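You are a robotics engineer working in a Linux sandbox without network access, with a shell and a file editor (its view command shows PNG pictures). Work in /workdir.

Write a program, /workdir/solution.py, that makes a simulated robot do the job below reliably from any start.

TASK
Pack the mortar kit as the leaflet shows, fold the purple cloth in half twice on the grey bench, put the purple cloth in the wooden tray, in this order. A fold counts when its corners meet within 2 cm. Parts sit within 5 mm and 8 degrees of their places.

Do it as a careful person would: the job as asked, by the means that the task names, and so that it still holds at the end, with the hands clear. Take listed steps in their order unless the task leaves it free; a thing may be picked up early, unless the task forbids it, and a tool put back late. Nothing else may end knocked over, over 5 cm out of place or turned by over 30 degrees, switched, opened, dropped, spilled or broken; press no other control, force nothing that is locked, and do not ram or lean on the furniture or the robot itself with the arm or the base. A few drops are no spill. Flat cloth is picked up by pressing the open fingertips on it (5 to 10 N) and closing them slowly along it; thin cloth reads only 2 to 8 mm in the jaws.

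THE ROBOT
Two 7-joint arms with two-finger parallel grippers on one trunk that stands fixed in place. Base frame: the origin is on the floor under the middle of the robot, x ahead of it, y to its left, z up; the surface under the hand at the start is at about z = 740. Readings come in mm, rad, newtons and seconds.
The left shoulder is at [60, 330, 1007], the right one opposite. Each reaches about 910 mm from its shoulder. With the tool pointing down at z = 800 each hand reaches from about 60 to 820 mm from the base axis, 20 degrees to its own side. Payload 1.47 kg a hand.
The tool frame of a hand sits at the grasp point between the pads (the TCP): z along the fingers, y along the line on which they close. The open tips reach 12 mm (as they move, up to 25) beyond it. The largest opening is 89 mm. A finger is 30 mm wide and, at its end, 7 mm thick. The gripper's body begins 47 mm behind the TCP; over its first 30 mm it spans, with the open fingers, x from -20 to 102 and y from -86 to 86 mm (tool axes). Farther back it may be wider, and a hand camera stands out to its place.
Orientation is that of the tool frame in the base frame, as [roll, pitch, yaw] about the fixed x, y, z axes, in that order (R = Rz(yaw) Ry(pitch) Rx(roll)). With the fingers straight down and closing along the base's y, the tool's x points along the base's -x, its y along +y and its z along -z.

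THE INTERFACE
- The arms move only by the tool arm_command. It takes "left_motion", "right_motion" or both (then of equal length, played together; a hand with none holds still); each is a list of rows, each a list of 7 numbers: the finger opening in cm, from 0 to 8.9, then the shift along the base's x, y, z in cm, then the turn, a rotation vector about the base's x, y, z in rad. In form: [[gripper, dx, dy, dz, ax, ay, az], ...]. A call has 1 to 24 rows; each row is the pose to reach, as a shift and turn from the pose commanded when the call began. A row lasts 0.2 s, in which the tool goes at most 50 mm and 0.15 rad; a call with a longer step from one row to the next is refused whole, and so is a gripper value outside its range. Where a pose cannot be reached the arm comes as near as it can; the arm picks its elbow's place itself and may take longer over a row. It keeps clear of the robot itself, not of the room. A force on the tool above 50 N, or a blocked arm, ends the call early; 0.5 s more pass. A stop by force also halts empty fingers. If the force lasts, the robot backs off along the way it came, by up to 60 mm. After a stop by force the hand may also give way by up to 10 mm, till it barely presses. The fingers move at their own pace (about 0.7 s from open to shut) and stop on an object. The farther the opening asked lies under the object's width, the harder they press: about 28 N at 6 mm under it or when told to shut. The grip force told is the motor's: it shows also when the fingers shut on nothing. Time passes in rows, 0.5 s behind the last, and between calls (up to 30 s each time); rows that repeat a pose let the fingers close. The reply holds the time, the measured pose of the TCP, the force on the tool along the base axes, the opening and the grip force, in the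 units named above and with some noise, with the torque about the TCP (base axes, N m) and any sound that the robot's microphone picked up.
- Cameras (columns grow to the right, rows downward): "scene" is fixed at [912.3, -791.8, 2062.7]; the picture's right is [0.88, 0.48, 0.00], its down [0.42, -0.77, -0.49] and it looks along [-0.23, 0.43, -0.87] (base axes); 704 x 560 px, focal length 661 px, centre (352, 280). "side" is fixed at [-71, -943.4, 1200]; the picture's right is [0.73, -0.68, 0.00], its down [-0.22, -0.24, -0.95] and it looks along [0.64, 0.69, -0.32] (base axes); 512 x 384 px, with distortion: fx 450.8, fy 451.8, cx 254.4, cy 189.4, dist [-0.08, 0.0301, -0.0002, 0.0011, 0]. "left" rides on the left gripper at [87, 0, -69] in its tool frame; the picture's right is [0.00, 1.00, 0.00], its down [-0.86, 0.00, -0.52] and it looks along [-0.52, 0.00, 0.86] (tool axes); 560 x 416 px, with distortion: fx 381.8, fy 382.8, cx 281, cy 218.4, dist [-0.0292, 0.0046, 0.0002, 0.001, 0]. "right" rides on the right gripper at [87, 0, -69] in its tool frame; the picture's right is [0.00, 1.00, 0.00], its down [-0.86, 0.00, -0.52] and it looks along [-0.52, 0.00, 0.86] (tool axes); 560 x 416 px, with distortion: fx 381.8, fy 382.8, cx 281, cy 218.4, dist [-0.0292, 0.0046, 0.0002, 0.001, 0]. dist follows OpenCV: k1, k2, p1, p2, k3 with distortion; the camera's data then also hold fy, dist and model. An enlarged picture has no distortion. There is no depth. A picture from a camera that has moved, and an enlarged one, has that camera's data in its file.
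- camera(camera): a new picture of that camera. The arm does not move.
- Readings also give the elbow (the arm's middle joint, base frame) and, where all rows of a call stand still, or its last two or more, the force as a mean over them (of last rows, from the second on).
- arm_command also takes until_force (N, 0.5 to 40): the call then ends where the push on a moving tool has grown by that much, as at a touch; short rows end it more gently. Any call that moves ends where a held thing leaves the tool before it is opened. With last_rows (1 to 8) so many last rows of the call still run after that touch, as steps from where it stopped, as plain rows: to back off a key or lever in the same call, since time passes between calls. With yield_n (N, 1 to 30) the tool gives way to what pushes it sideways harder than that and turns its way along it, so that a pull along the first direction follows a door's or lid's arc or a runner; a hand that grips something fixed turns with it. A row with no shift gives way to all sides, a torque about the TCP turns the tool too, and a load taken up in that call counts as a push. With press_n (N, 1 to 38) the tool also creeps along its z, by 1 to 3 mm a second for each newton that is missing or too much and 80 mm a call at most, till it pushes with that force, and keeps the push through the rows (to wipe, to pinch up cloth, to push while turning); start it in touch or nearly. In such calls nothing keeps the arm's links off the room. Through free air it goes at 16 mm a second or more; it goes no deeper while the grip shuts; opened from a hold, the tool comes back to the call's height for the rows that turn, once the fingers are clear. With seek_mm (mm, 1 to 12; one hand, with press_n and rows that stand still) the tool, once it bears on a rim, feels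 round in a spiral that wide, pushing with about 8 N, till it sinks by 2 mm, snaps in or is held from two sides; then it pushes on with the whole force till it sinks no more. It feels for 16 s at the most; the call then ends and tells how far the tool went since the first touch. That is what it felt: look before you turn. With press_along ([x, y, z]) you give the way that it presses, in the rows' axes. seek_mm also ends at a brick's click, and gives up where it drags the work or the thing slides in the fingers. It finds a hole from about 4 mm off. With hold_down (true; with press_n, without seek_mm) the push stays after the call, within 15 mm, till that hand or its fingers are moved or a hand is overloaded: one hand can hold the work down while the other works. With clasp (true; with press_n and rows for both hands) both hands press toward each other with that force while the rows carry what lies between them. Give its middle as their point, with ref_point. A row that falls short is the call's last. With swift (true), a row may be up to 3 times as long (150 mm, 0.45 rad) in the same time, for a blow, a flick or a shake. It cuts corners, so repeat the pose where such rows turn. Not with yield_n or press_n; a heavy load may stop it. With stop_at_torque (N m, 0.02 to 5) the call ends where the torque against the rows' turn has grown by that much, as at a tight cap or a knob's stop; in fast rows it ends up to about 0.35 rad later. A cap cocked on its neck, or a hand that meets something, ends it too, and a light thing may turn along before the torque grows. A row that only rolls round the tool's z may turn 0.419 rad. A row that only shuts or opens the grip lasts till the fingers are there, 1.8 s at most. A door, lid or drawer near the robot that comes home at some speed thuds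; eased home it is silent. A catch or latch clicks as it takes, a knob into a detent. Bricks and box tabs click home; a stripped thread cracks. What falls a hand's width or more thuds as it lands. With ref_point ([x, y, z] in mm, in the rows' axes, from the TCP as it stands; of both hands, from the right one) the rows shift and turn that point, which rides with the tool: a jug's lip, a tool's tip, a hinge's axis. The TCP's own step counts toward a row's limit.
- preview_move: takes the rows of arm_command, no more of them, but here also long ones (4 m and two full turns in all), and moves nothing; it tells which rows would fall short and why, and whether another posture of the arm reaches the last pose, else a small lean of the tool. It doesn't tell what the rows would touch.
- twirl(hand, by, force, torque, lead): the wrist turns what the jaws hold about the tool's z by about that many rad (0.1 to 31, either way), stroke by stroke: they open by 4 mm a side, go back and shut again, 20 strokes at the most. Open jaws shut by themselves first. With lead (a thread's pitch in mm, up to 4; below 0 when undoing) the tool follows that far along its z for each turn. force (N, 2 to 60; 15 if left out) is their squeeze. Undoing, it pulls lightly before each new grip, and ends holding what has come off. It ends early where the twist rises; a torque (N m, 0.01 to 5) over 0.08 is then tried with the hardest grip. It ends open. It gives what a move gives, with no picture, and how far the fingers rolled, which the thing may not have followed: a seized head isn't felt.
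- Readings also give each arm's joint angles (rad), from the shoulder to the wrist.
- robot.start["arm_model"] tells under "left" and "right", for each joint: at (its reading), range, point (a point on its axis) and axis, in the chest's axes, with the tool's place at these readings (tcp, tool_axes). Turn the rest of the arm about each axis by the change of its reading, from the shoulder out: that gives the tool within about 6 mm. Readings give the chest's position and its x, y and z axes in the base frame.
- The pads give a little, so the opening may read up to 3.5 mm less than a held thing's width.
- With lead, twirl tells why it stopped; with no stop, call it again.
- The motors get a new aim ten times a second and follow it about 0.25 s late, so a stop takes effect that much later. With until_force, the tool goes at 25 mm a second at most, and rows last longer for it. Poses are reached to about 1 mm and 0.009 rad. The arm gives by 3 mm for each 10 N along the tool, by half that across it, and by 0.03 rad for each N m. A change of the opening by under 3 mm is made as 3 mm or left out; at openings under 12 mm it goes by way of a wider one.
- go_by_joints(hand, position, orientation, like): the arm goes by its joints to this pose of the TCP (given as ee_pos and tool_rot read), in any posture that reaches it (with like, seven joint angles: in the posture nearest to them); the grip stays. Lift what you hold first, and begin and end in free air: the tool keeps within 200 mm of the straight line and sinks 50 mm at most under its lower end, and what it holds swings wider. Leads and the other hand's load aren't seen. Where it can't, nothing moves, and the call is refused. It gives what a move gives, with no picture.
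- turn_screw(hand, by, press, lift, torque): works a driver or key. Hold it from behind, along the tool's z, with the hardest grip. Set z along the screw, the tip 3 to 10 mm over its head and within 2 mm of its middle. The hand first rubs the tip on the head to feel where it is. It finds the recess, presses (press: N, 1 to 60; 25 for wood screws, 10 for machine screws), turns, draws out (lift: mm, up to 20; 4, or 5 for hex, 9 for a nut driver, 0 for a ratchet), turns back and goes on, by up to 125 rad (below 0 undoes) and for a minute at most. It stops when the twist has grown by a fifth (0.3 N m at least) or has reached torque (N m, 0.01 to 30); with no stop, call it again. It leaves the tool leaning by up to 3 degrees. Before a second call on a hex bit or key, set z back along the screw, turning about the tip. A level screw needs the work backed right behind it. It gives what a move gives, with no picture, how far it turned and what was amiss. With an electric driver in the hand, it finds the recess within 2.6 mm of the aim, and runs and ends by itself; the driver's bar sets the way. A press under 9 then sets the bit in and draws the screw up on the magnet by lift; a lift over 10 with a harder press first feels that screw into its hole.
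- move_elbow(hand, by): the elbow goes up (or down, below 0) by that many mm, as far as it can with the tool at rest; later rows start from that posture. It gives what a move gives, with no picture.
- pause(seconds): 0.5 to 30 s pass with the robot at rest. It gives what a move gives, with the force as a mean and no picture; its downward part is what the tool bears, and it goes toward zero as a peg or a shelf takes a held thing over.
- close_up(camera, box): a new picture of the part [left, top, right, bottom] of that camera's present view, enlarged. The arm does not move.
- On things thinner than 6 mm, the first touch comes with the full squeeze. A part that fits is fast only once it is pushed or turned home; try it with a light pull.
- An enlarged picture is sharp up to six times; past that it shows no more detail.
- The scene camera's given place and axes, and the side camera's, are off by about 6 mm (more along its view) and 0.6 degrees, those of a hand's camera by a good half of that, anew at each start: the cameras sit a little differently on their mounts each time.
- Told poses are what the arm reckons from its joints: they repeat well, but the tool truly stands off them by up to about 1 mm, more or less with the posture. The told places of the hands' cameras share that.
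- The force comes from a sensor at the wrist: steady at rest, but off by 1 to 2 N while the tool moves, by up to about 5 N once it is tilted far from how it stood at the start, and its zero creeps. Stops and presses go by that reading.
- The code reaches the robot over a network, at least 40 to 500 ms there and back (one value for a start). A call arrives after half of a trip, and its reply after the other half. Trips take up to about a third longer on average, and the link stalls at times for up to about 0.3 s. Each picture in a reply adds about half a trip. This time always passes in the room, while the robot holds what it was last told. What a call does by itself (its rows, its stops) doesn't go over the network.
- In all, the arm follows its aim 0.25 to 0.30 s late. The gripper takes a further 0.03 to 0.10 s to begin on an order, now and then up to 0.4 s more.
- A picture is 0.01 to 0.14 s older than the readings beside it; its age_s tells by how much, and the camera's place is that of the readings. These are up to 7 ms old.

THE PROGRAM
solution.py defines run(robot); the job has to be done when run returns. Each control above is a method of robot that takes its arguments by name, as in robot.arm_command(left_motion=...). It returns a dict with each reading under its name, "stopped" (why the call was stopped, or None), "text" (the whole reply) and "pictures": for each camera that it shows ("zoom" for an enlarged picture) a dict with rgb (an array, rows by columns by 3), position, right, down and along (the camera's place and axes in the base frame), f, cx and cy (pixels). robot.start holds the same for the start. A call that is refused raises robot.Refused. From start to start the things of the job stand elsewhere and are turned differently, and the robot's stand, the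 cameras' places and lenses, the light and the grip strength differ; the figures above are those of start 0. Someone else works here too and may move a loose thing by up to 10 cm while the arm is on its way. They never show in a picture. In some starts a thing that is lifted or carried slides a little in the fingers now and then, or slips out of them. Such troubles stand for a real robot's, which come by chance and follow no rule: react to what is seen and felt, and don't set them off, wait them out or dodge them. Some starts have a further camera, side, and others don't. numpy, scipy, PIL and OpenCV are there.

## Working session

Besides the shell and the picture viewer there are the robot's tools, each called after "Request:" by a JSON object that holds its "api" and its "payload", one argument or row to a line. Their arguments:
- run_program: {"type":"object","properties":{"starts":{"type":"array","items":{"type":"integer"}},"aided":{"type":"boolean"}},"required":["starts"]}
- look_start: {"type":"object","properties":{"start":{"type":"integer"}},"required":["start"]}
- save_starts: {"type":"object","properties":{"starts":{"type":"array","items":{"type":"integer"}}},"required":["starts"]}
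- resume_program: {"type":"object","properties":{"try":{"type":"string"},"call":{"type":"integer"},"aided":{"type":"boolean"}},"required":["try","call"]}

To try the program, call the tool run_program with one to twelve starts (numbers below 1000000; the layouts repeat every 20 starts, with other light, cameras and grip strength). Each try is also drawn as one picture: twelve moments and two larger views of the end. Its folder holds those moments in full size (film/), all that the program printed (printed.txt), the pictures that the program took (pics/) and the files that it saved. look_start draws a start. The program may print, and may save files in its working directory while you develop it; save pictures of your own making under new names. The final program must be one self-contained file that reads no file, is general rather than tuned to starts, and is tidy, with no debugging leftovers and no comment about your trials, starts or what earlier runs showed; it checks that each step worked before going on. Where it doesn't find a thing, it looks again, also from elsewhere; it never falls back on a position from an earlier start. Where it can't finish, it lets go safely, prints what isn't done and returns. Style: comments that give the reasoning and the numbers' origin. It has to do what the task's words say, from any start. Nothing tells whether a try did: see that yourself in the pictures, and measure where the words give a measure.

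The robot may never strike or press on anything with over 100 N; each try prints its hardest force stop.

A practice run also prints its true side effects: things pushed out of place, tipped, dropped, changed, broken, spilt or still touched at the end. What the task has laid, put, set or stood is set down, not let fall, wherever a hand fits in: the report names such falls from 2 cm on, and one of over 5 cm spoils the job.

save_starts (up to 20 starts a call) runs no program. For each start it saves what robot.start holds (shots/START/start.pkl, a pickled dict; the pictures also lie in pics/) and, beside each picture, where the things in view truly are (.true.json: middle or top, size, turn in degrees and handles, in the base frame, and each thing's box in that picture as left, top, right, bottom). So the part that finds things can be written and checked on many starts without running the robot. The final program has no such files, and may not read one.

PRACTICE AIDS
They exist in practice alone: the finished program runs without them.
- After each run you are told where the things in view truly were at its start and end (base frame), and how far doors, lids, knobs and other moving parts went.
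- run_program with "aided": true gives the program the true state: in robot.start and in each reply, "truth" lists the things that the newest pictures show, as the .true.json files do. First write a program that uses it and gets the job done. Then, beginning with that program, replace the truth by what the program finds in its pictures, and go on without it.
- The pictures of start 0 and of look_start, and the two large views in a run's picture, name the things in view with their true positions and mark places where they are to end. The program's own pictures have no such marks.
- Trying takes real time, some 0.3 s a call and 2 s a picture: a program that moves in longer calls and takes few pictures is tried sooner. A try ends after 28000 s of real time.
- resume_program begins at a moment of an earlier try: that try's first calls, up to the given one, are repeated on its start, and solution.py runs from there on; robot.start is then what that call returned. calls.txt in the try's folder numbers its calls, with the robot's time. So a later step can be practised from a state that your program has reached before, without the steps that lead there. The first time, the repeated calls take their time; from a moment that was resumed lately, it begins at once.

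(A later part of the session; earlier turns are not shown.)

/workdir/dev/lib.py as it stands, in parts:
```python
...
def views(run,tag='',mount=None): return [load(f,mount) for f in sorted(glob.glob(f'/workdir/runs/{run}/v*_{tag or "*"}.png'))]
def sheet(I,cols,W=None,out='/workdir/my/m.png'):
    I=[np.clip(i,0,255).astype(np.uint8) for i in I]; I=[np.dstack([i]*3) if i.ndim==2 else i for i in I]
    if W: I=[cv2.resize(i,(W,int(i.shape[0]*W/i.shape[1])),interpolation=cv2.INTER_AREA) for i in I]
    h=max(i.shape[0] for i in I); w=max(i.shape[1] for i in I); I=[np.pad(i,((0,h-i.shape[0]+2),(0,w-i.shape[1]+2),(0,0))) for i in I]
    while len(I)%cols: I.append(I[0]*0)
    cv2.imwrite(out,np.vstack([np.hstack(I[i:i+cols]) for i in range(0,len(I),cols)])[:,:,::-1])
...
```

```bash
cd /workdir && cat src/g_scene.py src/h_kit.py
```

```text
# ---------------------------------------------------------------------------- the scene

TRAVEL = BENCH + 115    # fingertips at this height pass over the full stack, which is 93 high
GOOD_FIT = 0.38         # the right thing in the right place scores 0.45 to 0.7

# Places of the left hand (x, y, yaw) from which it sees its side of the bench; the right hand
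# mirrors them.  Opposite yaws serve the calibration.  The second round looks from elsewhere.
SURVEYS = [[(500, 330, -90), (480, 60, -90), (560, 150, 0), (480, 0, 90), (480, 380, 90)],
           [(560, 450, 20), (400, 330, -120), (640, 250, -30), (400, 120, 120), (560, -80, 0), (430, -120, 60)]]
SURVEY_HEIGHT = BENCH + 290     # above the leaflet, which is 266 high


def mirrored(hand, x, y, z):
    return np.array([x, y if hand == "left" else -y, z], float)


def hand_boxes(opening):
    """Boxes round the fingers and the gripper: back, front, half width, underside, from the tips."""
    return [(-15, 15, opening / 2 + 8, 0), (-15, 15, opening / 2 + 20, 14), (-56, 102, 86, 68)]


def box_gaps(tip, yaw, boxes, points):
    """For each box and point: their level distance, and the point's height over the underside."""
    x, y, z = spin(-yaw).apply(points - tip).T
    back, front, half, underside = np.array(boxes, float).T[:, :, None]
    return np.maximum(np.maximum(back - x, x - front), np.abs(y) - half), z - underside


class Scene:
    """The things on the bench as last seen."""

    def __init__(self, arms):
        self.arms = arms
        self.things = {}

    def park(self, hand):
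        """Put a hand out of the other's way, in a good posture."""
        self.rise(hand, SURVEY_HEIGHT - 90)
        self.arms.settle(hand, mirrored(hand, 400, 480, SURVEY_HEIGHT - 40), 0.0)

    def rise(self, hand, height=TRAVEL):
        tip = self.arms.tip(hand)
        if tip[2] < height - 2:
            self.arms.move(hand, to=at_height(tip, height), step=30.0)

    def travel(self, hand, goal):
        """Go to a pose by way of the travelling height."""
        start = self.arms.now(hand)
        over = [np.r_[p[:2], max(p[2], TRAVEL), p[3:]] for p in (start, goal)]
        why = self.arms.through(hand, over + [goal])
        if why:
            self.rise(hand)
        return why is None

    def survey(self, hand, attempt=0):
        self.rise(hand, SURVEY_HEIGHT)
        views = []
        for x, y, yaw in SURVEYS[attempt % 2]:
            self.arms.move(hand, to=mirrored(hand, x, y, SURVEY_HEIGHT),
                           yaw=yaw if hand == "left" else -yaw, lean=(0, 0), opening=89)
            views.append(self.arms.look(hand))
        return views

    def find(self, name, views, around=None, reach=140.0):
        """Look for a thing in the views, everywhere or round a place.  Returns whether it was found."""
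        low, high = ((220, -640), (780, 640)) if around is None else (around[:2] - reach, around[:2] + reach)
        others = [thing for other, thing in self.things.items() if other != name]
        found = [thing for thing in candidates(name, views, low, high)
                 if not any(other.covers(thing.place, 4.0) for other in others)]
        board = self.things.get("board")
        if board and name in PARTS and (around is None or board.covers(around, reach)):
            # A part may also lie on the board, in its place or, after a slip, anywhere.
            for base in {BOARD_TOP, PARTS[name].seat[2]}:
                for thing in candidates(name, views, board.place - 115, board.place + 115, BENCH + base)[:2]:
                    if board.covers(thing.place) and thing.score > 0.2:
                        found.append(thing.refitted(views, 4.0, rise=6.0) if len(views) > 1 else thing)
        best = max(found, key=lambda thing: thing.score, default=None)
        if best is None or best.score < GOOD_FIT:
            return False
        self.things[name] = best
        return True

    def search(self, name, hand):
        """Find a thing that is not where it was expected, from both rounds of places if need be."""
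        for attempt in range(3):
            if self.find(name, self.survey(hand, attempt)):
                return
        raise GiveUp(f"the {name} cannot be found")

    def first_look(self):
        """Calibrate both cameras and find the tray, the board and the parts."""
        views = {}
        for hand in ("left", "right"):
            self.arms.settle(hand, mirrored(hand, 500, 330, SURVEY_HEIGHT), -90.0 if hand == "left" else 90.0)
        for hand in ("right", "left"):
            views[hand] = self.survey(hand)
            calibrate(self.arms.camera[hand], views[hand])
            if hand == "right":
                self.park(hand)
        self.find("tray", views["right"])
        # Each find rules its place out for the next, so the least mistakable things come first.
        for name in ("board", "mortar", "cover", "sieve", "pestle", "brush", "scoop"):
            if not self.find(name, views["left"]):
                self.search(name, "left")

    def obstacles(self, *but):
        return np.concatenate([thing.top_points() for name, thing in self.things.items() if name not in but])


# ---------------------------------------------------------------------------- packing the kit

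Part = namedtuple("Part", "width grip seat rim")
# In the leaflet's order.  width: across the jaws.  grip: the fingertips' place on the part (x, z),
# near its balance and just above where its seat's rim will be.  seat: its place on the board.
# rim: the height of the edge that it has to pass on its way in.
PARTS = {
    "mortar": Part(56, (0, 20), (-66.6, 49.6, 12), BOARD_TOP),
    "sieve": Part(56, (0, 16), (-66.6, 49.6, 43), 57),
    "cover": Part(18, (0, 15), (-66.6, 49.6, 64), 71),
    "pestle": Part(15, (0, 6.5), (37.5, 52.6, 19), BOARD_TOP),
    "brush": Part(19, (25, 6), (8.3, -9.3, 23), BOARD_TOP),
    "scoop": Part(30, (-15, 6), (17.7, -62.3, 23), BOARD_TOP),
}
JAW_ROOM = 16.0     # the jaws open this much wider than the part
SQUEEZE = 10.0      # ordering this much less than its width gives the full 28 N


class Packer:
    """Packs the kit with the left hand, on whose side it lies."""

    hand = "left"

    def __init__(self, scene):
        self.scene, self.arms, self.things = scene, scene.arms, scene.things
        self.packed = []

    def pack_all(self):
        self.measure_board()
        for name in PARTS:
            self.pack(name)

    def pack(self, name):
        """Move a part until it is seen in its place; it may be moved away or slip on the way."""
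        for _ in range(10):
            part = self.hover_over(name)
            if self.seated(part):
                self.packed.append(name)
                return
            if self.pick(part):
                self.place(part)
        raise GiveUp(f"the {name} will not go into its place")

    def seat(self, name):
        board = self.things["board"]
        return Thing(name, board.world(PARTS[name].seat), board.yaw)

    def seated(self, part):
        """Well inside the task's 5 mm and 8 degrees; a part left on a rim stands 5 or more too high."""
        seat, period = self.seat(part.name), part.shape.period
        off = part.place - seat.place
        return (np.hypot(off[0], off[1]) < 3.8 and abs(off[2]) < 2.2
                and (not period or abs(wrap(part.yaw - seat.yaw, 0, period)) < 5))

    def move_board(self, board):
        """Take a new pose of the board; what is packed goes with it."""
        self.things["board"] = board
        self.things.update({name: self.seat(name) for name in self.packed})

    def measure_board(self):
        """Fit the board from close by and from opposite sides.

        The mean of the two fits is its place.  Half their difference is what the camera is still
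        off by at this range, as that error turns with the hand.
        """
        for _ in range(3):
            board, views = self.things["board"], []
            for yaw in wrap(board.yaw, -90, 180) + np.array([0.0, 180.0]):
                self.scene.travel(self.hand, pose(at_height(board.place + 15 * heading(yaw), TRAVEL), yaw, 89))
                views.append(self.arms.look(self.hand))
                self.hide_packed(views[-1])
            first, second = (board.refitted([view], 6.0) for view in views)
            error = (first.place - second.place) / 2
            if min(first.score, second.score) > GOOD_FIT and np.linalg.norm(error) < 4:
                self.arms.camera[self.hand].mount[:3] -= views[0].told_axes.T @ error
                return self.move_board(Thing("board", first.place - error, (first.yaw + second.yaw) / 2))
            self.scene.search("board", self.hand)
            self.move_board(self.things["board"])
        raise GiveUp("the board cannot be measured")

    def hide_packed(self, view):
        view.hide([self.things[name].world(solid) for name in self.packed for solid in SHAPES[name].solids])

    def grasp(self, part):
        """The hand's pose for gripping a part, turned so that it keeps clear of the neighbours."""
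        spec = PARTS[part.name]
        tip = part.world([spec.grip[0], 0, spec.grip[1] - tip_short(spec.width)])
        ahead, opening = bearing(self.hand, tip), spec.width + JAW_ROOM
        if part.shape.period == 0:
            # The camera's side is best turned away from the leaflet and the wall.
            choices = [(yaw, abs(yaw + 90) / 100) for yaw in np.arange(-135.0, 91.0, 15.0)]
        elif part.shape.period == 180:
            choices = [(yaw, abs(yaw - ahead) / 100) for yaw in wrap(part.yaw + np.array([0, 180]), ahead)]
        else:
            # The camera sees more of a held brush or scoop from its working end.
            choices = [(wrap(part.yaw + 180, ahead), 0), (wrap(part.yaw, ahead), 1)]
        points = self.scene.obstacles(part.name)

        def merit(choice):
            gap, over = box_gaps(tip, choice[0], hand_boxes(opening), points)
            return np.min(gap[over > -2], initial=10.0) - choice[1]

        yaw = max((choice for choice in choices if abs(choice[0] - ahead) < WRIST_RANGE), key=merit)[0]
        return pose(tip, yaw, opening)

    def hover_over(self, name):
        """Bring the hand over a part, turned as for the grip, and measure the part from there."""
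        for _ in range(6):
            guess = self.things[name]
            grasp = self.grasp(guess)
            yaws = [grasp[3]]
            if guess.place[2] > BENCH + 4:
                # Its height is unknown, which takes a second line of sight.
                yaws.insert(0, grasp[3] - 80 * np.sign(grasp[3] - bearing(self.hand, grasp)))
            views = []
            for yaw in yaws:
                above = guess.place + UP * (guess.shape.height + 55) - 8 * heading(yaw)
                self.scene.travel(self.hand, pose(in_reach(self.hand, above), yaw, 89))
                views.append(self.arms.look(self.hand))
            if not self.scene.find(name, views, guess.place):
                self.look_wider(name)
                continue
            part = self.things[name]
            if np.linalg.norm(part.place - guess.place) < 12 and (len(views) > 1 or part.place[2] == BENCH):
                return part
        raise GiveUp(f"the {name} cannot be measured")

    def look_wider(self, name):
        """Look for a part from higher up and from two sides, and failing that all over the bench."""
        place, views = self.things[name].place, []
        for yaw in (-70.0, 30.0):
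            above = in_reach(self.hand, at_height(place + 60 * heading(yaw), BENCH + 200))
            self.scene.travel(self.hand, pose(above, yaw, 89))
            views.append(self.arms.look(self.hand))
        if not self.scene.find(name, views, place, 200.0):
            self.scene.search(name, self.hand)

    def holds(self, name):
        return abs(self.arms.width(self.hand) - PARTS[name].width) < 4

    def let_go(self, name):
        self.arms.move(self.hand, opening=PARTS[name].width + JAW_ROOM - 4, rows=3)
        self.arms.move(self.hand, by=UP * 35, step=15.0)

    def pick(self, part):
        """Grip a part.  Returns whether it is in the jaws as planned."""
        arms, hand, grasp = self.arms, self.hand, self.grasp(part)
        top = part.place[2] + part.shape.height
        arms.through(hand, [np.r_[grasp[:2], height, grasp[3:]] for height in (top + 40, top + 6)], step=30.0)
        # The last stretch stops at a touch, in case the part has been moved under a finger.
        arms.go({hand: grasp}, step=5.0, until_force=8.0)
        if np.linalg.norm(arms.tip(hand) - grasp[:3]) > 4:
            arms.move(hand, by=UP * 35)
            return False
        arms.go({hand: grasp})
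        arms.move(hand, opening=PARTS[part.name].width - SQUEEZE, rows=5)
        if not self.holds(part.name):
            self.let_go(part.name)
        return self.holds(part.name)

    def carry_rows(self, part, offset, goal):
        """Rows that take a held part to a pose as low as the things on the way allow.

        The straight way competes with ways round, as it is safer to pass the stack than to cross it.
        offset: the part's origin in the hand's level axes.
        """
        start, points = self.arms.now(self.hand), self.scene.obstacles(part.name)
        length, half = part.shape.plan[0][:, :2].max(0)
        boxes = hand_boxes(PARTS[part.name].width) + [(offset[0] - length, offset[0] + length, half, offset[2])]
        lowest = BENCH + 14 - offset[2]
        best = None
        for side in range(0, 360, 45):
            turned = np.r_[in_reach(self.hand, goal[:3] + 110 * heading(side)), goal[3:]]
            rows = np.array(between(start, turned, 20.0) + between(turned, goal, 20.0))
            for row in rows:
                gap, over = box_gaps(row[:3], row[3], boxes, points)
                row[2] = max(lowest, row[2] + np.max(over[gap < 10], initial=-np.inf) + 9)
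            # Rise ahead of an obstacle and sink after it, by at most 15 a row.
            steps = np.abs(np.subtract.outer(np.arange(len(rows)), np.arange(len(rows))))
            rows[:, 2] = (rows[:, 2] - 15 * np.maximum(steps - 1, 0)).max(axis=1)
            cost = (np.square(rows[:, 2] - lowest + 30) * np.linalg.norm(np.diff(
                np.r_[[start], rows][:, :2], axis=0), axis=1)).sum()
            if best is None or cost < best[0]:
                best = cost, rows
        rows = list(best[1])
        return between(start, np.r_[start[:2], rows[0][2], start[3:]], 15.0) + rows + between(rows[-1], goal)

    def in_hand(self, part, offset, twist, view):
        """The held part's place and turn.  It may have slid along or down the jaws, or pitched."""
        yaw = self.arms.now(self.hand)[3]
        along, across = heading(yaw), heading(yaw + 90)

        def posed(q):
            pitch = Rot.from_rotvec(across * q[3] / 50)
            shift = q[0] * along + q[1] * across + q[2] * UP
            return view.tip + shift + pitch.apply(spin(yaw).apply(offset)), pitch * spin(yaw + twist)

        # One view tells a slide from the pose of the grip only roughly, so it has to fit clearly better.
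        unmoved = fit(part.shape, [view], posed, [1, 1.5, 0, 0])[1]
        q, score = fit(part.shape, [view], posed, [9, 1.5, 9, 6])
        return posed(q * [1, 0, 1, 1] if score > max(unmoved + 0.07, GOOD_FIT) else np.zeros(4))

    def place(self, part):
        """Carry the gripped part to its seat and set it down; leaves a guess of where it ends."""
        arms, hand, name, spec = self.arms, self.hand, part.name, PARTS[part.name]
        yaw = arms.now(hand)[3]
        offset = spin(-yaw).apply(part.place - arms.tip(hand)) * [1, 0, 1]    # the jaws centre it
        twist = 180 * round((part.yaw - yaw) / 180)
        for _ in range(3):
            seat = self.seat(name)
            if part.shape.period:
                yaw = wrap(seat.yaw - twist, bearing(hand, seat.place), part.shape.period)
            else:
                yaw = -90.0
            above = at_height(seat.place, BENCH + spec.rim + 11) - spin(yaw).apply(offset)
            why = arms.play({hand: self.carry_rows(part, offset, pose(above, yaw, spec.width - SQUEEZE))})
            if not self.holds(name):
                # It slipped out a little way back: the arm stops some 0.3 s after the fact.
                self.things[name] = Thing(name, at_height(arms.tip(hand), BENCH), arms.now(hand)[3] + twist)
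                self.scene.rise(hand)
                return self.look_wider(name)
            if why:
                continue
            view = arms.look(hand)
            place, turn = self.in_hand(part, offset, twist, view)
            body = place + turn.apply(np.concatenate(part.shape.solids))
            view.hide([body])
            self.hide_packed(view)
            board = self.things["board"].refitted([view], 3.0)
            if board.score > GOOD_FIT:
                self.move_board(board)
                return self.set_down(name, place + turn.apply(UP * 4) - view.tip)
            self.measure_board()
        raise GiveUp(f"the {name} cannot be brought to its place")

    def set_down(self, name, offset):
        """Lower the held part by touch, feeling round for the way in if it meets the rim."""
        arms, hand, spec, seat = self.arms, self.hand, PARTS[name], self.seat(name)
        yaw = arms.now(hand)[3]
        home = seat.place + UP * 4 - offset
        on_rim = home[2] + spec.rim - spec.seat[2]
        # The clearance is 1.7 or more each way, so steps of 1.8 cannot miss it.
        for along, across in ((0, 0), (1.8, 0), (-1.8, 0), (0, 1.5), (0, -1.5), (3.6, 0), (-3.6, 0), (0, 0)):
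            aim = home + along * heading(yaw) + across * heading(yaw + 90)
            arms.move(hand, to=at_height(aim, max(on_rim + 5, arms.tip(hand)[2])))
            arms.go({hand: arms.target(hand, to=aim - UP * 4)}, step=2.0, until_force=3.0)
            if arms.tip(hand)[2] < on_rim - 2.5 or not self.holds(name):
                break
            arms.move(hand, by=UP * 5)
        self.let_go(name)
        self.things[name] = seat
```

```bash
cd /workdir && cat dev/hooks.py dev/k2.py dev/lib.py; ls runs/032_start30 | head -100; cat runs/032_start30/log.txt
```

```text
# ---- development hooks (never in the final program)
import pickle,time
def log(*a):
    with open('log.txt','a') as f: print(*[np.round(x,1).tolist() if isinstance(x,np.ndarray) else round(x,2) if isinstance(x,float) else x for x in a],file=f)
SHOTS=[0]; TRUTH={}
def look_saved(self,hand,tag=''):
    r=self.robot.camera(camera=hand); p=r['pictures'][hand]; T={t['name']:t for t in r.get('truth',[])}; TRUTH.update(T)
    import inspect; tag=tag or inspect.stack()[1].function
    name=f'v{SHOTS[0]:03d}_{tag}'; SHOTS[0]+=1
    cv2.imwrite(name+'.png',np.asarray(p['rgb'])[:,:,::-1])
    pickle.dump(dict(pic={k:v for k,v in p.items() if k!='rgb'},hand=hand,mount=self.camera[hand].mount,white=self.camera[hand].white,tip=self.tip(hand),rot=self.rotation(hand).as_quat(),width=self.width(hand),truth=T,t=self.state['t']),open(name+'.pkl','wb'))
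    v=View(p,self.camera[hand],self.tip(hand),self.rotation(hand),self.width(hand)); v.name=name; return v
Arms.look=look_saved
_play=Arms.play
def play_logged(self,paths,**o):
    why=_play(self,paths,**o)
    if why and 'as much as was asked' not in why: log('STOP',self.state['t'],why[:100],*[(h,self.tip(h).round().tolist(),np.round(paths[h][-1][:4]).tolist(),np.round(self.state[h+'_joint angles'],1).tolist()) for h in paths])
    return why
Arms.play=play_logged
NAMES=dict(mortar='brass mortar',sieve='cup sieve',cover='knobbed cover',pestle='brass pestle',brush='small brush',scoop='powder scoop',board='kit board',tray='wooden tray')
def err(t):
    T=TRUTH.get(NAMES[t.name])
    if not T: return t.name,t.place,t.yaw,t.score
    return t.name,'err',t.place-at_height(T['centre'],T['foot_top_z'][0]),float(wrap(t.yaw-T['yaw'],0,t.shape.period if t.name!='tray' else 90)) if t.shape.period else 0,'z',T['foot_top_z'][0],'tilt',T['tilt'],'score',t.score
def traced(cls,name,show=lambda self,r,*a:()):
    f=getattr(cls,name)
    def g(self,*a,**k):
        r=f(self,*a,**k); log(round(self.arms.state['t']),name,*show(self,r,*a)); return r
    setattr(cls,name,g)
traced(Scene,'find',lambda s,r,n,*a:err(s.things[n]) if r else (n,'NOT FOUND'))
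traced(Packer,'measure_board',lambda s,r:(*err(s.things['board']),s.arms.camera['left'].mount[:3]))
traced(Packer,'pick',lambda s,r,p:(p.name,r,s.arms.now('left')[3],s.arms.width('left')))
traced(Packer,'in_hand',lambda s,r,p,o,tw,v:('slide',spin(-s.arms.now('left')[3]).apply(r[0]-v.tip)-o,*err(Thing(p.name,r[0],azimuth(r[1].apply([1,0,0]))))))
traced(Packer,'move_board',lambda s,r,b:err(b))
traced(Packer,'seated',lambda s,r,p:(r,p.place-s.seat(p.name).place) if p.place[2]>741 else ())
_go=Arms.go
def go_logged(self,goals,*a,**k):
    r=_go(self,goals,*a,**k)
    if k.get('until_force'): log('   touch',*[self.tip(h) for h in goals],bool(r))
    return r
Arms.go=go_logged
def run(robot):
    scene=Scene(Arms(robot))
    try: scene.first_look(); Packer(scene).pack_all()
    except GiveUp as e: log('GIVEUP',e); print(e)
import glob,pickle,os,sys
for f in sorted(glob.glob('/workdir/src/*.py')): exec(compile(open(f).read(),f,'exec'))
def load(f,mount=None):
    d=pickle.load(open(f[:-4]+'.pkl','rb')); p=dict(d['pic'],rgb=cv2.imread(f[:-4]+'.png')[:,:,::-1])
    cam=Camera(); cam.mount=d['mount']; cam.white=d.get('white',cam.white)
    v=View(p,cam if mount is None else mount,d['tip'],Rot.from_quat(d['rot']),d['width']); v.truth=d['truth']; v.name=os.path.basename(f)[:-4]; v.hand=d['hand']; return v
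def views(run,tag='',mount=None): return [load(f,mount) for f in sorted(glob.glob(f'/workdir/runs/{run}/v*_{tag or "*"}.png'))]
def sheet(I,cols,W=None,out='/workdir/my/m.png'):
    I=[np.clip(i,0,255).astype(np.uint8) for i in I]; I=[np.dstack([i]*3) if i.ndim==2 else i for i in I]
    if W: I=[cv2.resize(i,(W,int(i.shape[0]*W/i.shape[1])),interpolation=cv2.INTER_AREA) for i in I]
    h=max(i.shape[0] for i in I); w=max(i.shape[1] for i in I); I=[np.pad(i,((0,h-i.shape[0]+2),(0,w-i.shape[1]+2),(0,0))) for i in I]
    while len(I)%cols: I.append(I[0]*0)
    cv2.imwrite(out,np.vstack([np.hstack(I[i:i+cols]) for i in range(0,len(I),cols)])[:,:,::-1])
np.set_printoptions(precision=2,suppress=True,linewidth=150)
NAMES=dict(mortar='brass mortar',sieve='cup sieve',cover='knobbed cover',pestle='brass pestle',brush='small brush',scoop='powder scoop',board='kit board',tray='wooden tray')
def overlay(v,shape,place,turn,S=3,R=None,gain=1.2):
    pts,_=shape.outline(v,place,turn); px=v.project(place+turn.apply(pts)); c=(px.max(0)+px.min(0))/2; R=R or (px.max(0)-px.min(0)).max()/2+15; S=200/R
    M=np.array([[S,0,200-S*c[0]],[0,S,200-S*c[1]]]); im=np.clip(cv2.warpAffine(v.rgb,M,(400,400),flags=cv2.INTER_CUBIC)*gain,0,255).astype(np.uint8)
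    for p in px: cv2.circle(im,tuple(np.round((M@[*p,1])*4).astype(int)),4,(255,0,0),-1,cv2.LINE_AA,2)
    return im

def cams(run):
    f=f'/tmp/cam_{run}.pkl'
    if not os.path.exists(f):
        C={}
        for h in 'lr': c=Camera(); calibrate(c,views(run,'s'+h)); C[h]=(c.mount,c.white)
        pickle.dump(C,open(f,'wb'))
    o={}
    for h,(m,w) in pickle.load(open(f,'rb')).items(): o[h]=Camera(); o[h].mount=m; o[h].white=w
    return o
calls.txt
film
film.png
log.txt
pics
printed.txt
solution.py
v000_survey.pkl
v000_survey.png
v001_survey.pkl
v001_survey.png
v002_survey.pkl
v002_survey.png
v003_survey.pkl
v003_survey.png
v004_survey.pkl
v004_survey.png
v005_survey.pkl
v005_survey.png
v006_survey.pkl
v006_survey.png
v007_survey.pkl
v007_survey.png
v008_survey.pkl
v008_survey.png
v009_survey.pkl
v009_survey.png
v010_measure_board.pkl
v010_measure_board.png
v011_measure_board.pkl
v011_measure_board.png
v012_hover_over.pkl
v012_hover_over.png
v013_place.pkl
v013_place.png
v014_measure_board.pkl
v014_measure_board.png
v015_measure_board.pkl
v015_measure_board.png
v016_look_wider.pkl
v016_look_wider.png
v017_look_wider.pkl
v017_look_wider.png
v018_hover_over.pkl
v018_hover_over.png
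v019_place.pkl
v019_place.png
v020_hover_over.pkl
v020_hover_over.png
v021_hover_over.pkl
v021_hover_over.png
v022_hover_over.pkl
v022_hover_over.png
v023_hover_over.pkl
v023_hover_over.png
v024_hover_over.pkl
v024_hover_over.png
v025_place.pkl
v025_place.png
v026_hover_over.pkl
v026_hover_over.png
v027_hover_over.pkl
v027_hover_over.png
v028_hover_over.pkl
v028_hover_over.png
v029_place.pkl
v029_place.png
v030_hover_over.pkl
v030_hover_over.png
v031_hover_over.pkl
v031_hover_over.png
v032_hover_over.pkl
v032_hover_over.png
v033_look_wider.pkl
v033_look_wider.png
v034_look_wider.pkl
v034_look_wider.png
v035_hover_over.pkl
v035_hover_over.png
v036_place.pkl
v036_place.png
v037_hover_over.pkl
v037_hover_over.png
v038_hover_over.pkl
v038_hover_over.png
v039_hover_over.pkl
v039_hover_over.png
v040_place.pkl
v040_place.png
v041_hover_over.pkl
v041_hover_over.png
v042_hover_over.pkl
v042_hover_over.png
v043_hover_over.pkl
v043_hover_over.png
v044_place.pkl
v044_place.png
v045_hover_over.pkl
v045_hover_over.png
v046_hover_over.pkl
38 find tray err [-0.6, -0.8, 0.0] 0.22 z 740.0 tilt 0 score 0.55
38 find board err [-0.1, -0.8, 0.0] 0.07 z 740.0 tilt 0 score 0.6
38 find mortar err [0.4, 0.9, 0.0] 0 z 740.0 tilt 0 score 0.62
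38 find cover err [-0.3, 0.2, 0.0] 0 z 740.0 tilt 0 score 0.57
38 find sieve err [-0.1, 0.1, 0.0] 0 z 740.0 tilt 0 score 0.59
38 find pestle err [-1.0, 0.3, 0.0] 0.19 z 740.0 tilt 0 score 0.71
38 find brush err [-0.9, -0.4, 0.0] 0.65 z 740.0 tilt 0 score 0.49
38 find scoop err [-0.8, -0.7, 0.0] 0.65 z 740.0 tilt 0 score 0.49
81 move_board board err [0.1, -0.3, 0.0] 0.01 z 740.0 tilt 0 score 1.0
81 measure_board board err [0.1, -0.3, 0.0] 0.01 z 740.0 tilt 0 score 1.0 [0.3, -1.1, -4.3]
89 find mortar err [0.2, 0.4, 0.0] 0 z 740.0 tilt 0 score 0.62
89 seated
   touch [491.2, 503.5, 757.0] False
96 pick mortar True -90.0 55.6
100 in_hand slide [0.0, 0.0, 0.0] mortar err [0.1, -23.3, 28.6] 0 z 753.0 tilt 65 score 1.0
109 move_board board err [0.6, 3.1, 0.0] -0.48 z 740.0 tilt 0 score 1.0
109 measure_board board err [0.6, 3.1, 0.0] -0.48 z 740.0 tilt 0 score 1.0 [0.4, -1.1, -4.3]
126 find mortar err [-0.2, -0.1, 0.0] 0 z 740.0 tilt 0 score 0.63
131 find mortar err [0.1, 0.1, 0.0] 0 z 740.0 tilt 0 score 0.62
131 seated
   touch [611.9, 458.4, 756.9] False
138 pick mortar True -90.0 55.6
141 in_hand slide [0.0, 0.0, 0.0] mortar err [-1.3, -0.1, -0.6] 0 z 779.0 tilt 0 score 1.0
141 move_board board err [0.8, -0.0, 0.0] -0.48 z 740.0 tilt 0 score 0.64
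   touch [588.4, 324.2, 769.2] True
156 find mortar err [-0.5, -0.5, 0.5] 0 z 752.0 tilt 0 score 0.65
156 seated True [0.1, -1.0, 0.5]
160 find sieve err [0.3, 0.6, 0.0] 0 z 740.0 tilt 0 score 0.49
160 seated
   touch [357.8, 312.4, 753.3] False
170 pick sieve False -90.0 68.0
172 find sieve err [-0.1, -0.2, 0.0] 0 z 740.0 tilt 0 score 0.61
176 find sieve err [-0.2, -0.3, 0.0] 0 z 740.0 tilt 0 score 0.65
176 seated
   touch [324.5, 256.8, 753.1] False
183 pick sieve True 0.0 55.6
188 in_hand slide [0.0, -0.0, 0.0] sieve err [0.2, -0.4, 0.6] 0 z 807.0 tilt 0 score 1.0
188 move_board board err [0.7, -0.2, 0.0] -0.44 z 740.0 tilt 0 score 0.65
   touch [588.7, 325.9, 795.6] True
204 find sieve err [-0.4, -0.4, 0.5] 0 z 783.0 tilt 0 score 0.63
204 seated True [0.3, 0.2, 0.5]
208 find cover err [-0.5, 0.7, 0.0] 0 z 740.0 tilt 0 score 0.58
208 seated
   touch [398.2, 228.6, 755.1] False
214 pick cover True -30.0 18.1
218 in_hand slide [0.0, -0.0, 0.0] cover err [-0.5, 0.2, 0.4] 0 z 822.0 tilt 0 score 1.0
218 move_board board err [0.5, -0.3, 0.0] -0.48 z 740.0 tilt 0 score 0.65
   touch [588.4, 325.3, 819.1] True
233 find cover err [0.1, -0.3, 0.1] 0 z 804.0 tilt 0 score 0.55
233 seated True [-0.0, -0.6, 0.1]
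237 find pestle err [-0.6, 0.4, 0.0] 0.29 z 740.0 tilt 0 score 0.69
237 seated
   touch [343.4, 501.1, 746.9] False
245 pick pestle True 1.29 14.8
STOP 246.7 stopped in row 8 (left hand): the held thing left the tool; the commanded pose is now the measured o ('left', [396.0, 388.0, 783.0], [583.0, 222.0, 785.0, -94.0], [-0.2, -0.1, 0.0, 2.7, -0.0, 0.6, -0.8])
254 find pestle err [0.1, -0.3, 0.0] -0.33 z 740.0 tilt 0 score 0.69
258 find pestle err [0.2, 0.1, 0.0] -0.23 z 740.0 tilt 0 score 0.7
258 seated
   touch [379.4, 424.4, 746.7] False
265 pick pestle True -25.23 14.8
270 in_hand slide [0.0, 0.0, 0.0] pestle err [-0.3, 0.0, 0.6] -0.48 z 778.0 tilt 0 score 1.0
270 move_board board err [0.4, -1.1, 0.0] -0.64 z 740.0 tilt 0 score 0.57
   touch [582.3, 219.2, 768.0] True
285 find pestle err [-0.6, -0.6, 0.5] -0.33 z 759.0 tilt 0 score 0.7
285 seated True [-0.4, -0.8, 0.5]
294 find brush err [-0.5, -0.1, 0.0] 0.07 z 740.0 tilt 0 score 0.58
294 seated
   touch [278.0, 191.3, 745.7] False
301 pick brush True 94.07 19.2
305 in_hand slide [0.0, 0.0, 0.0] brush err [0.2, -0.0, -1.1] -0.64 z 780.0 tilt 0 score 1.0
305 move_board board err [0.5, -0.2, 0.0] -0.48 z 740.0 tilt 0 score 0.64
   touch [522.2, 229.4, 768.9] True
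319 find brush err [0.1, -0.2, 0.1] -0.61 z 763.0 tilt 0 score 0.63
319 seated True [0.5, -0.4, 0.1]
328 find scoop err [-0.6, -0.3, 0.0] -0.22 z 740.0 tilt 0 score 0.58
328 seated
   touch [307.5, 67.9, 745.8] False
335 pick scoop True -98.22 30.0
343 in_hand slide [-0.5, -0.0, -1.9] scoop err [0.0, -0.4, 0.2] -0.48 z 777.0 tilt 2 score 1.0
343 move_board board err [0.4, -0.3, 0.0] -0.09 z 740.0 tilt 0 score 0.61
   touch [471.1, 264.6, 771.1] True
358 find scoop err [-0.0, 0.6, -0.7] -0.57 z 763.0 tilt 0 score 0.62
358 seated True [0.0, 1.2, -0.7]
```

```bash
cd /workdir && sed -n 1,75p runs/032_start30/calls.txt | cut -c1-220 | sed -n 38,75p; python3 - <<'E'
exec(open('dev/lib.py').read())
V=views('032_start30')
sheet([V[i].raw for i in (12,13,14,15,16,17)],3,W=520)
for i in (10,12,13,14,15,16):
    T=V[i].truth
    print(i,V[i].name,V[i].tip,{k:(T[k]['centre'],T[k]['yaw'],T[k]['tilt']) for k in ('kit board','brass mortar') if k in T})
E
```

```text
38 99.6 s camera
39 102.3 s arm_command
40 102.4 s camera
41 108.0 s arm_command
42 109.3 s arm_command
43 109.4 s camera
44 115.9 s arm_command
45 119.2 s arm_command
46 120.4 s arm_command
47 122.1 s arm_command
48 122.2 s camera
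49 126.2 s arm_command
50 126.4 s camera
51 131.4 s arm_command
52 131.6 s camera
53 133.1 s arm_command
54 135.2 s arm_command
55 136.0 s arm_command
56 137.7 s arm_command
57 140.6 s arm_command
58 140.8 s camera
59 142.4 s arm_command
60 146.3 s arm_command
61 147.8 s arm_command
62 149.1 s arm_command
63 152.5 s arm_command
64 152.7 s camera
65 156.0 s arm_command
66 156.2 s camera
67 159.9 s arm_command
68 160.0 s camera
69 161.7 s arm_command
70 164.2 s arm_command
71 165.1 s arm_command
72 167.8 s arm_command
73 169.2 s arm_command
74 170.5 s arm_command
75 172.0 s arm_command
10 v010_measure_board [536.94 261.95 855.1 ] {'kit board': ([537.0, 278.0, 754.0], -90.0, 0), 'brass mortar': ([491.0, 503.0, 762.0], 29.0, 0)}
12 v012_hover_over [491.34 512.03 840.3 ] {'kit board': ([537.0, 278.0, 754.0], -90.0, 0), 'brass mortar': ([491.0, 503.0, 762.0], 29.0, 0)}
13 v013_place [588.14 345.48 798.6 ] {'kit board': ([533.0, 263.0, 754.0], -94.0, 0), 'brass mortar': ([588.0, 369.0, 797.0], 16.0, 65)}
14 v014_measure_board [536.74 261.97 854.8 ] {'kit board': ([533.0, 263.0, 754.0], -94.0, 0), 'brass mortar': ([612.0, 458.0, 762.0], -52.0, 0)}
15 v015_measure_board [537.04 292.7  854.9 ] {'kit board': ([533.0, 263.0, 754.0], -94.0, 0), 'brass mortar': ([612.0, 458.0, 762.0], -52.0, 0)}
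16 v016_look_wider [608.06 271.77 940.5 ] {'kit board': ([533.0, 263.0, 754.0], -94.0, 0), 'brass mortar': ([612.0, 458.0, 762.0], -52.0, 0)}
```

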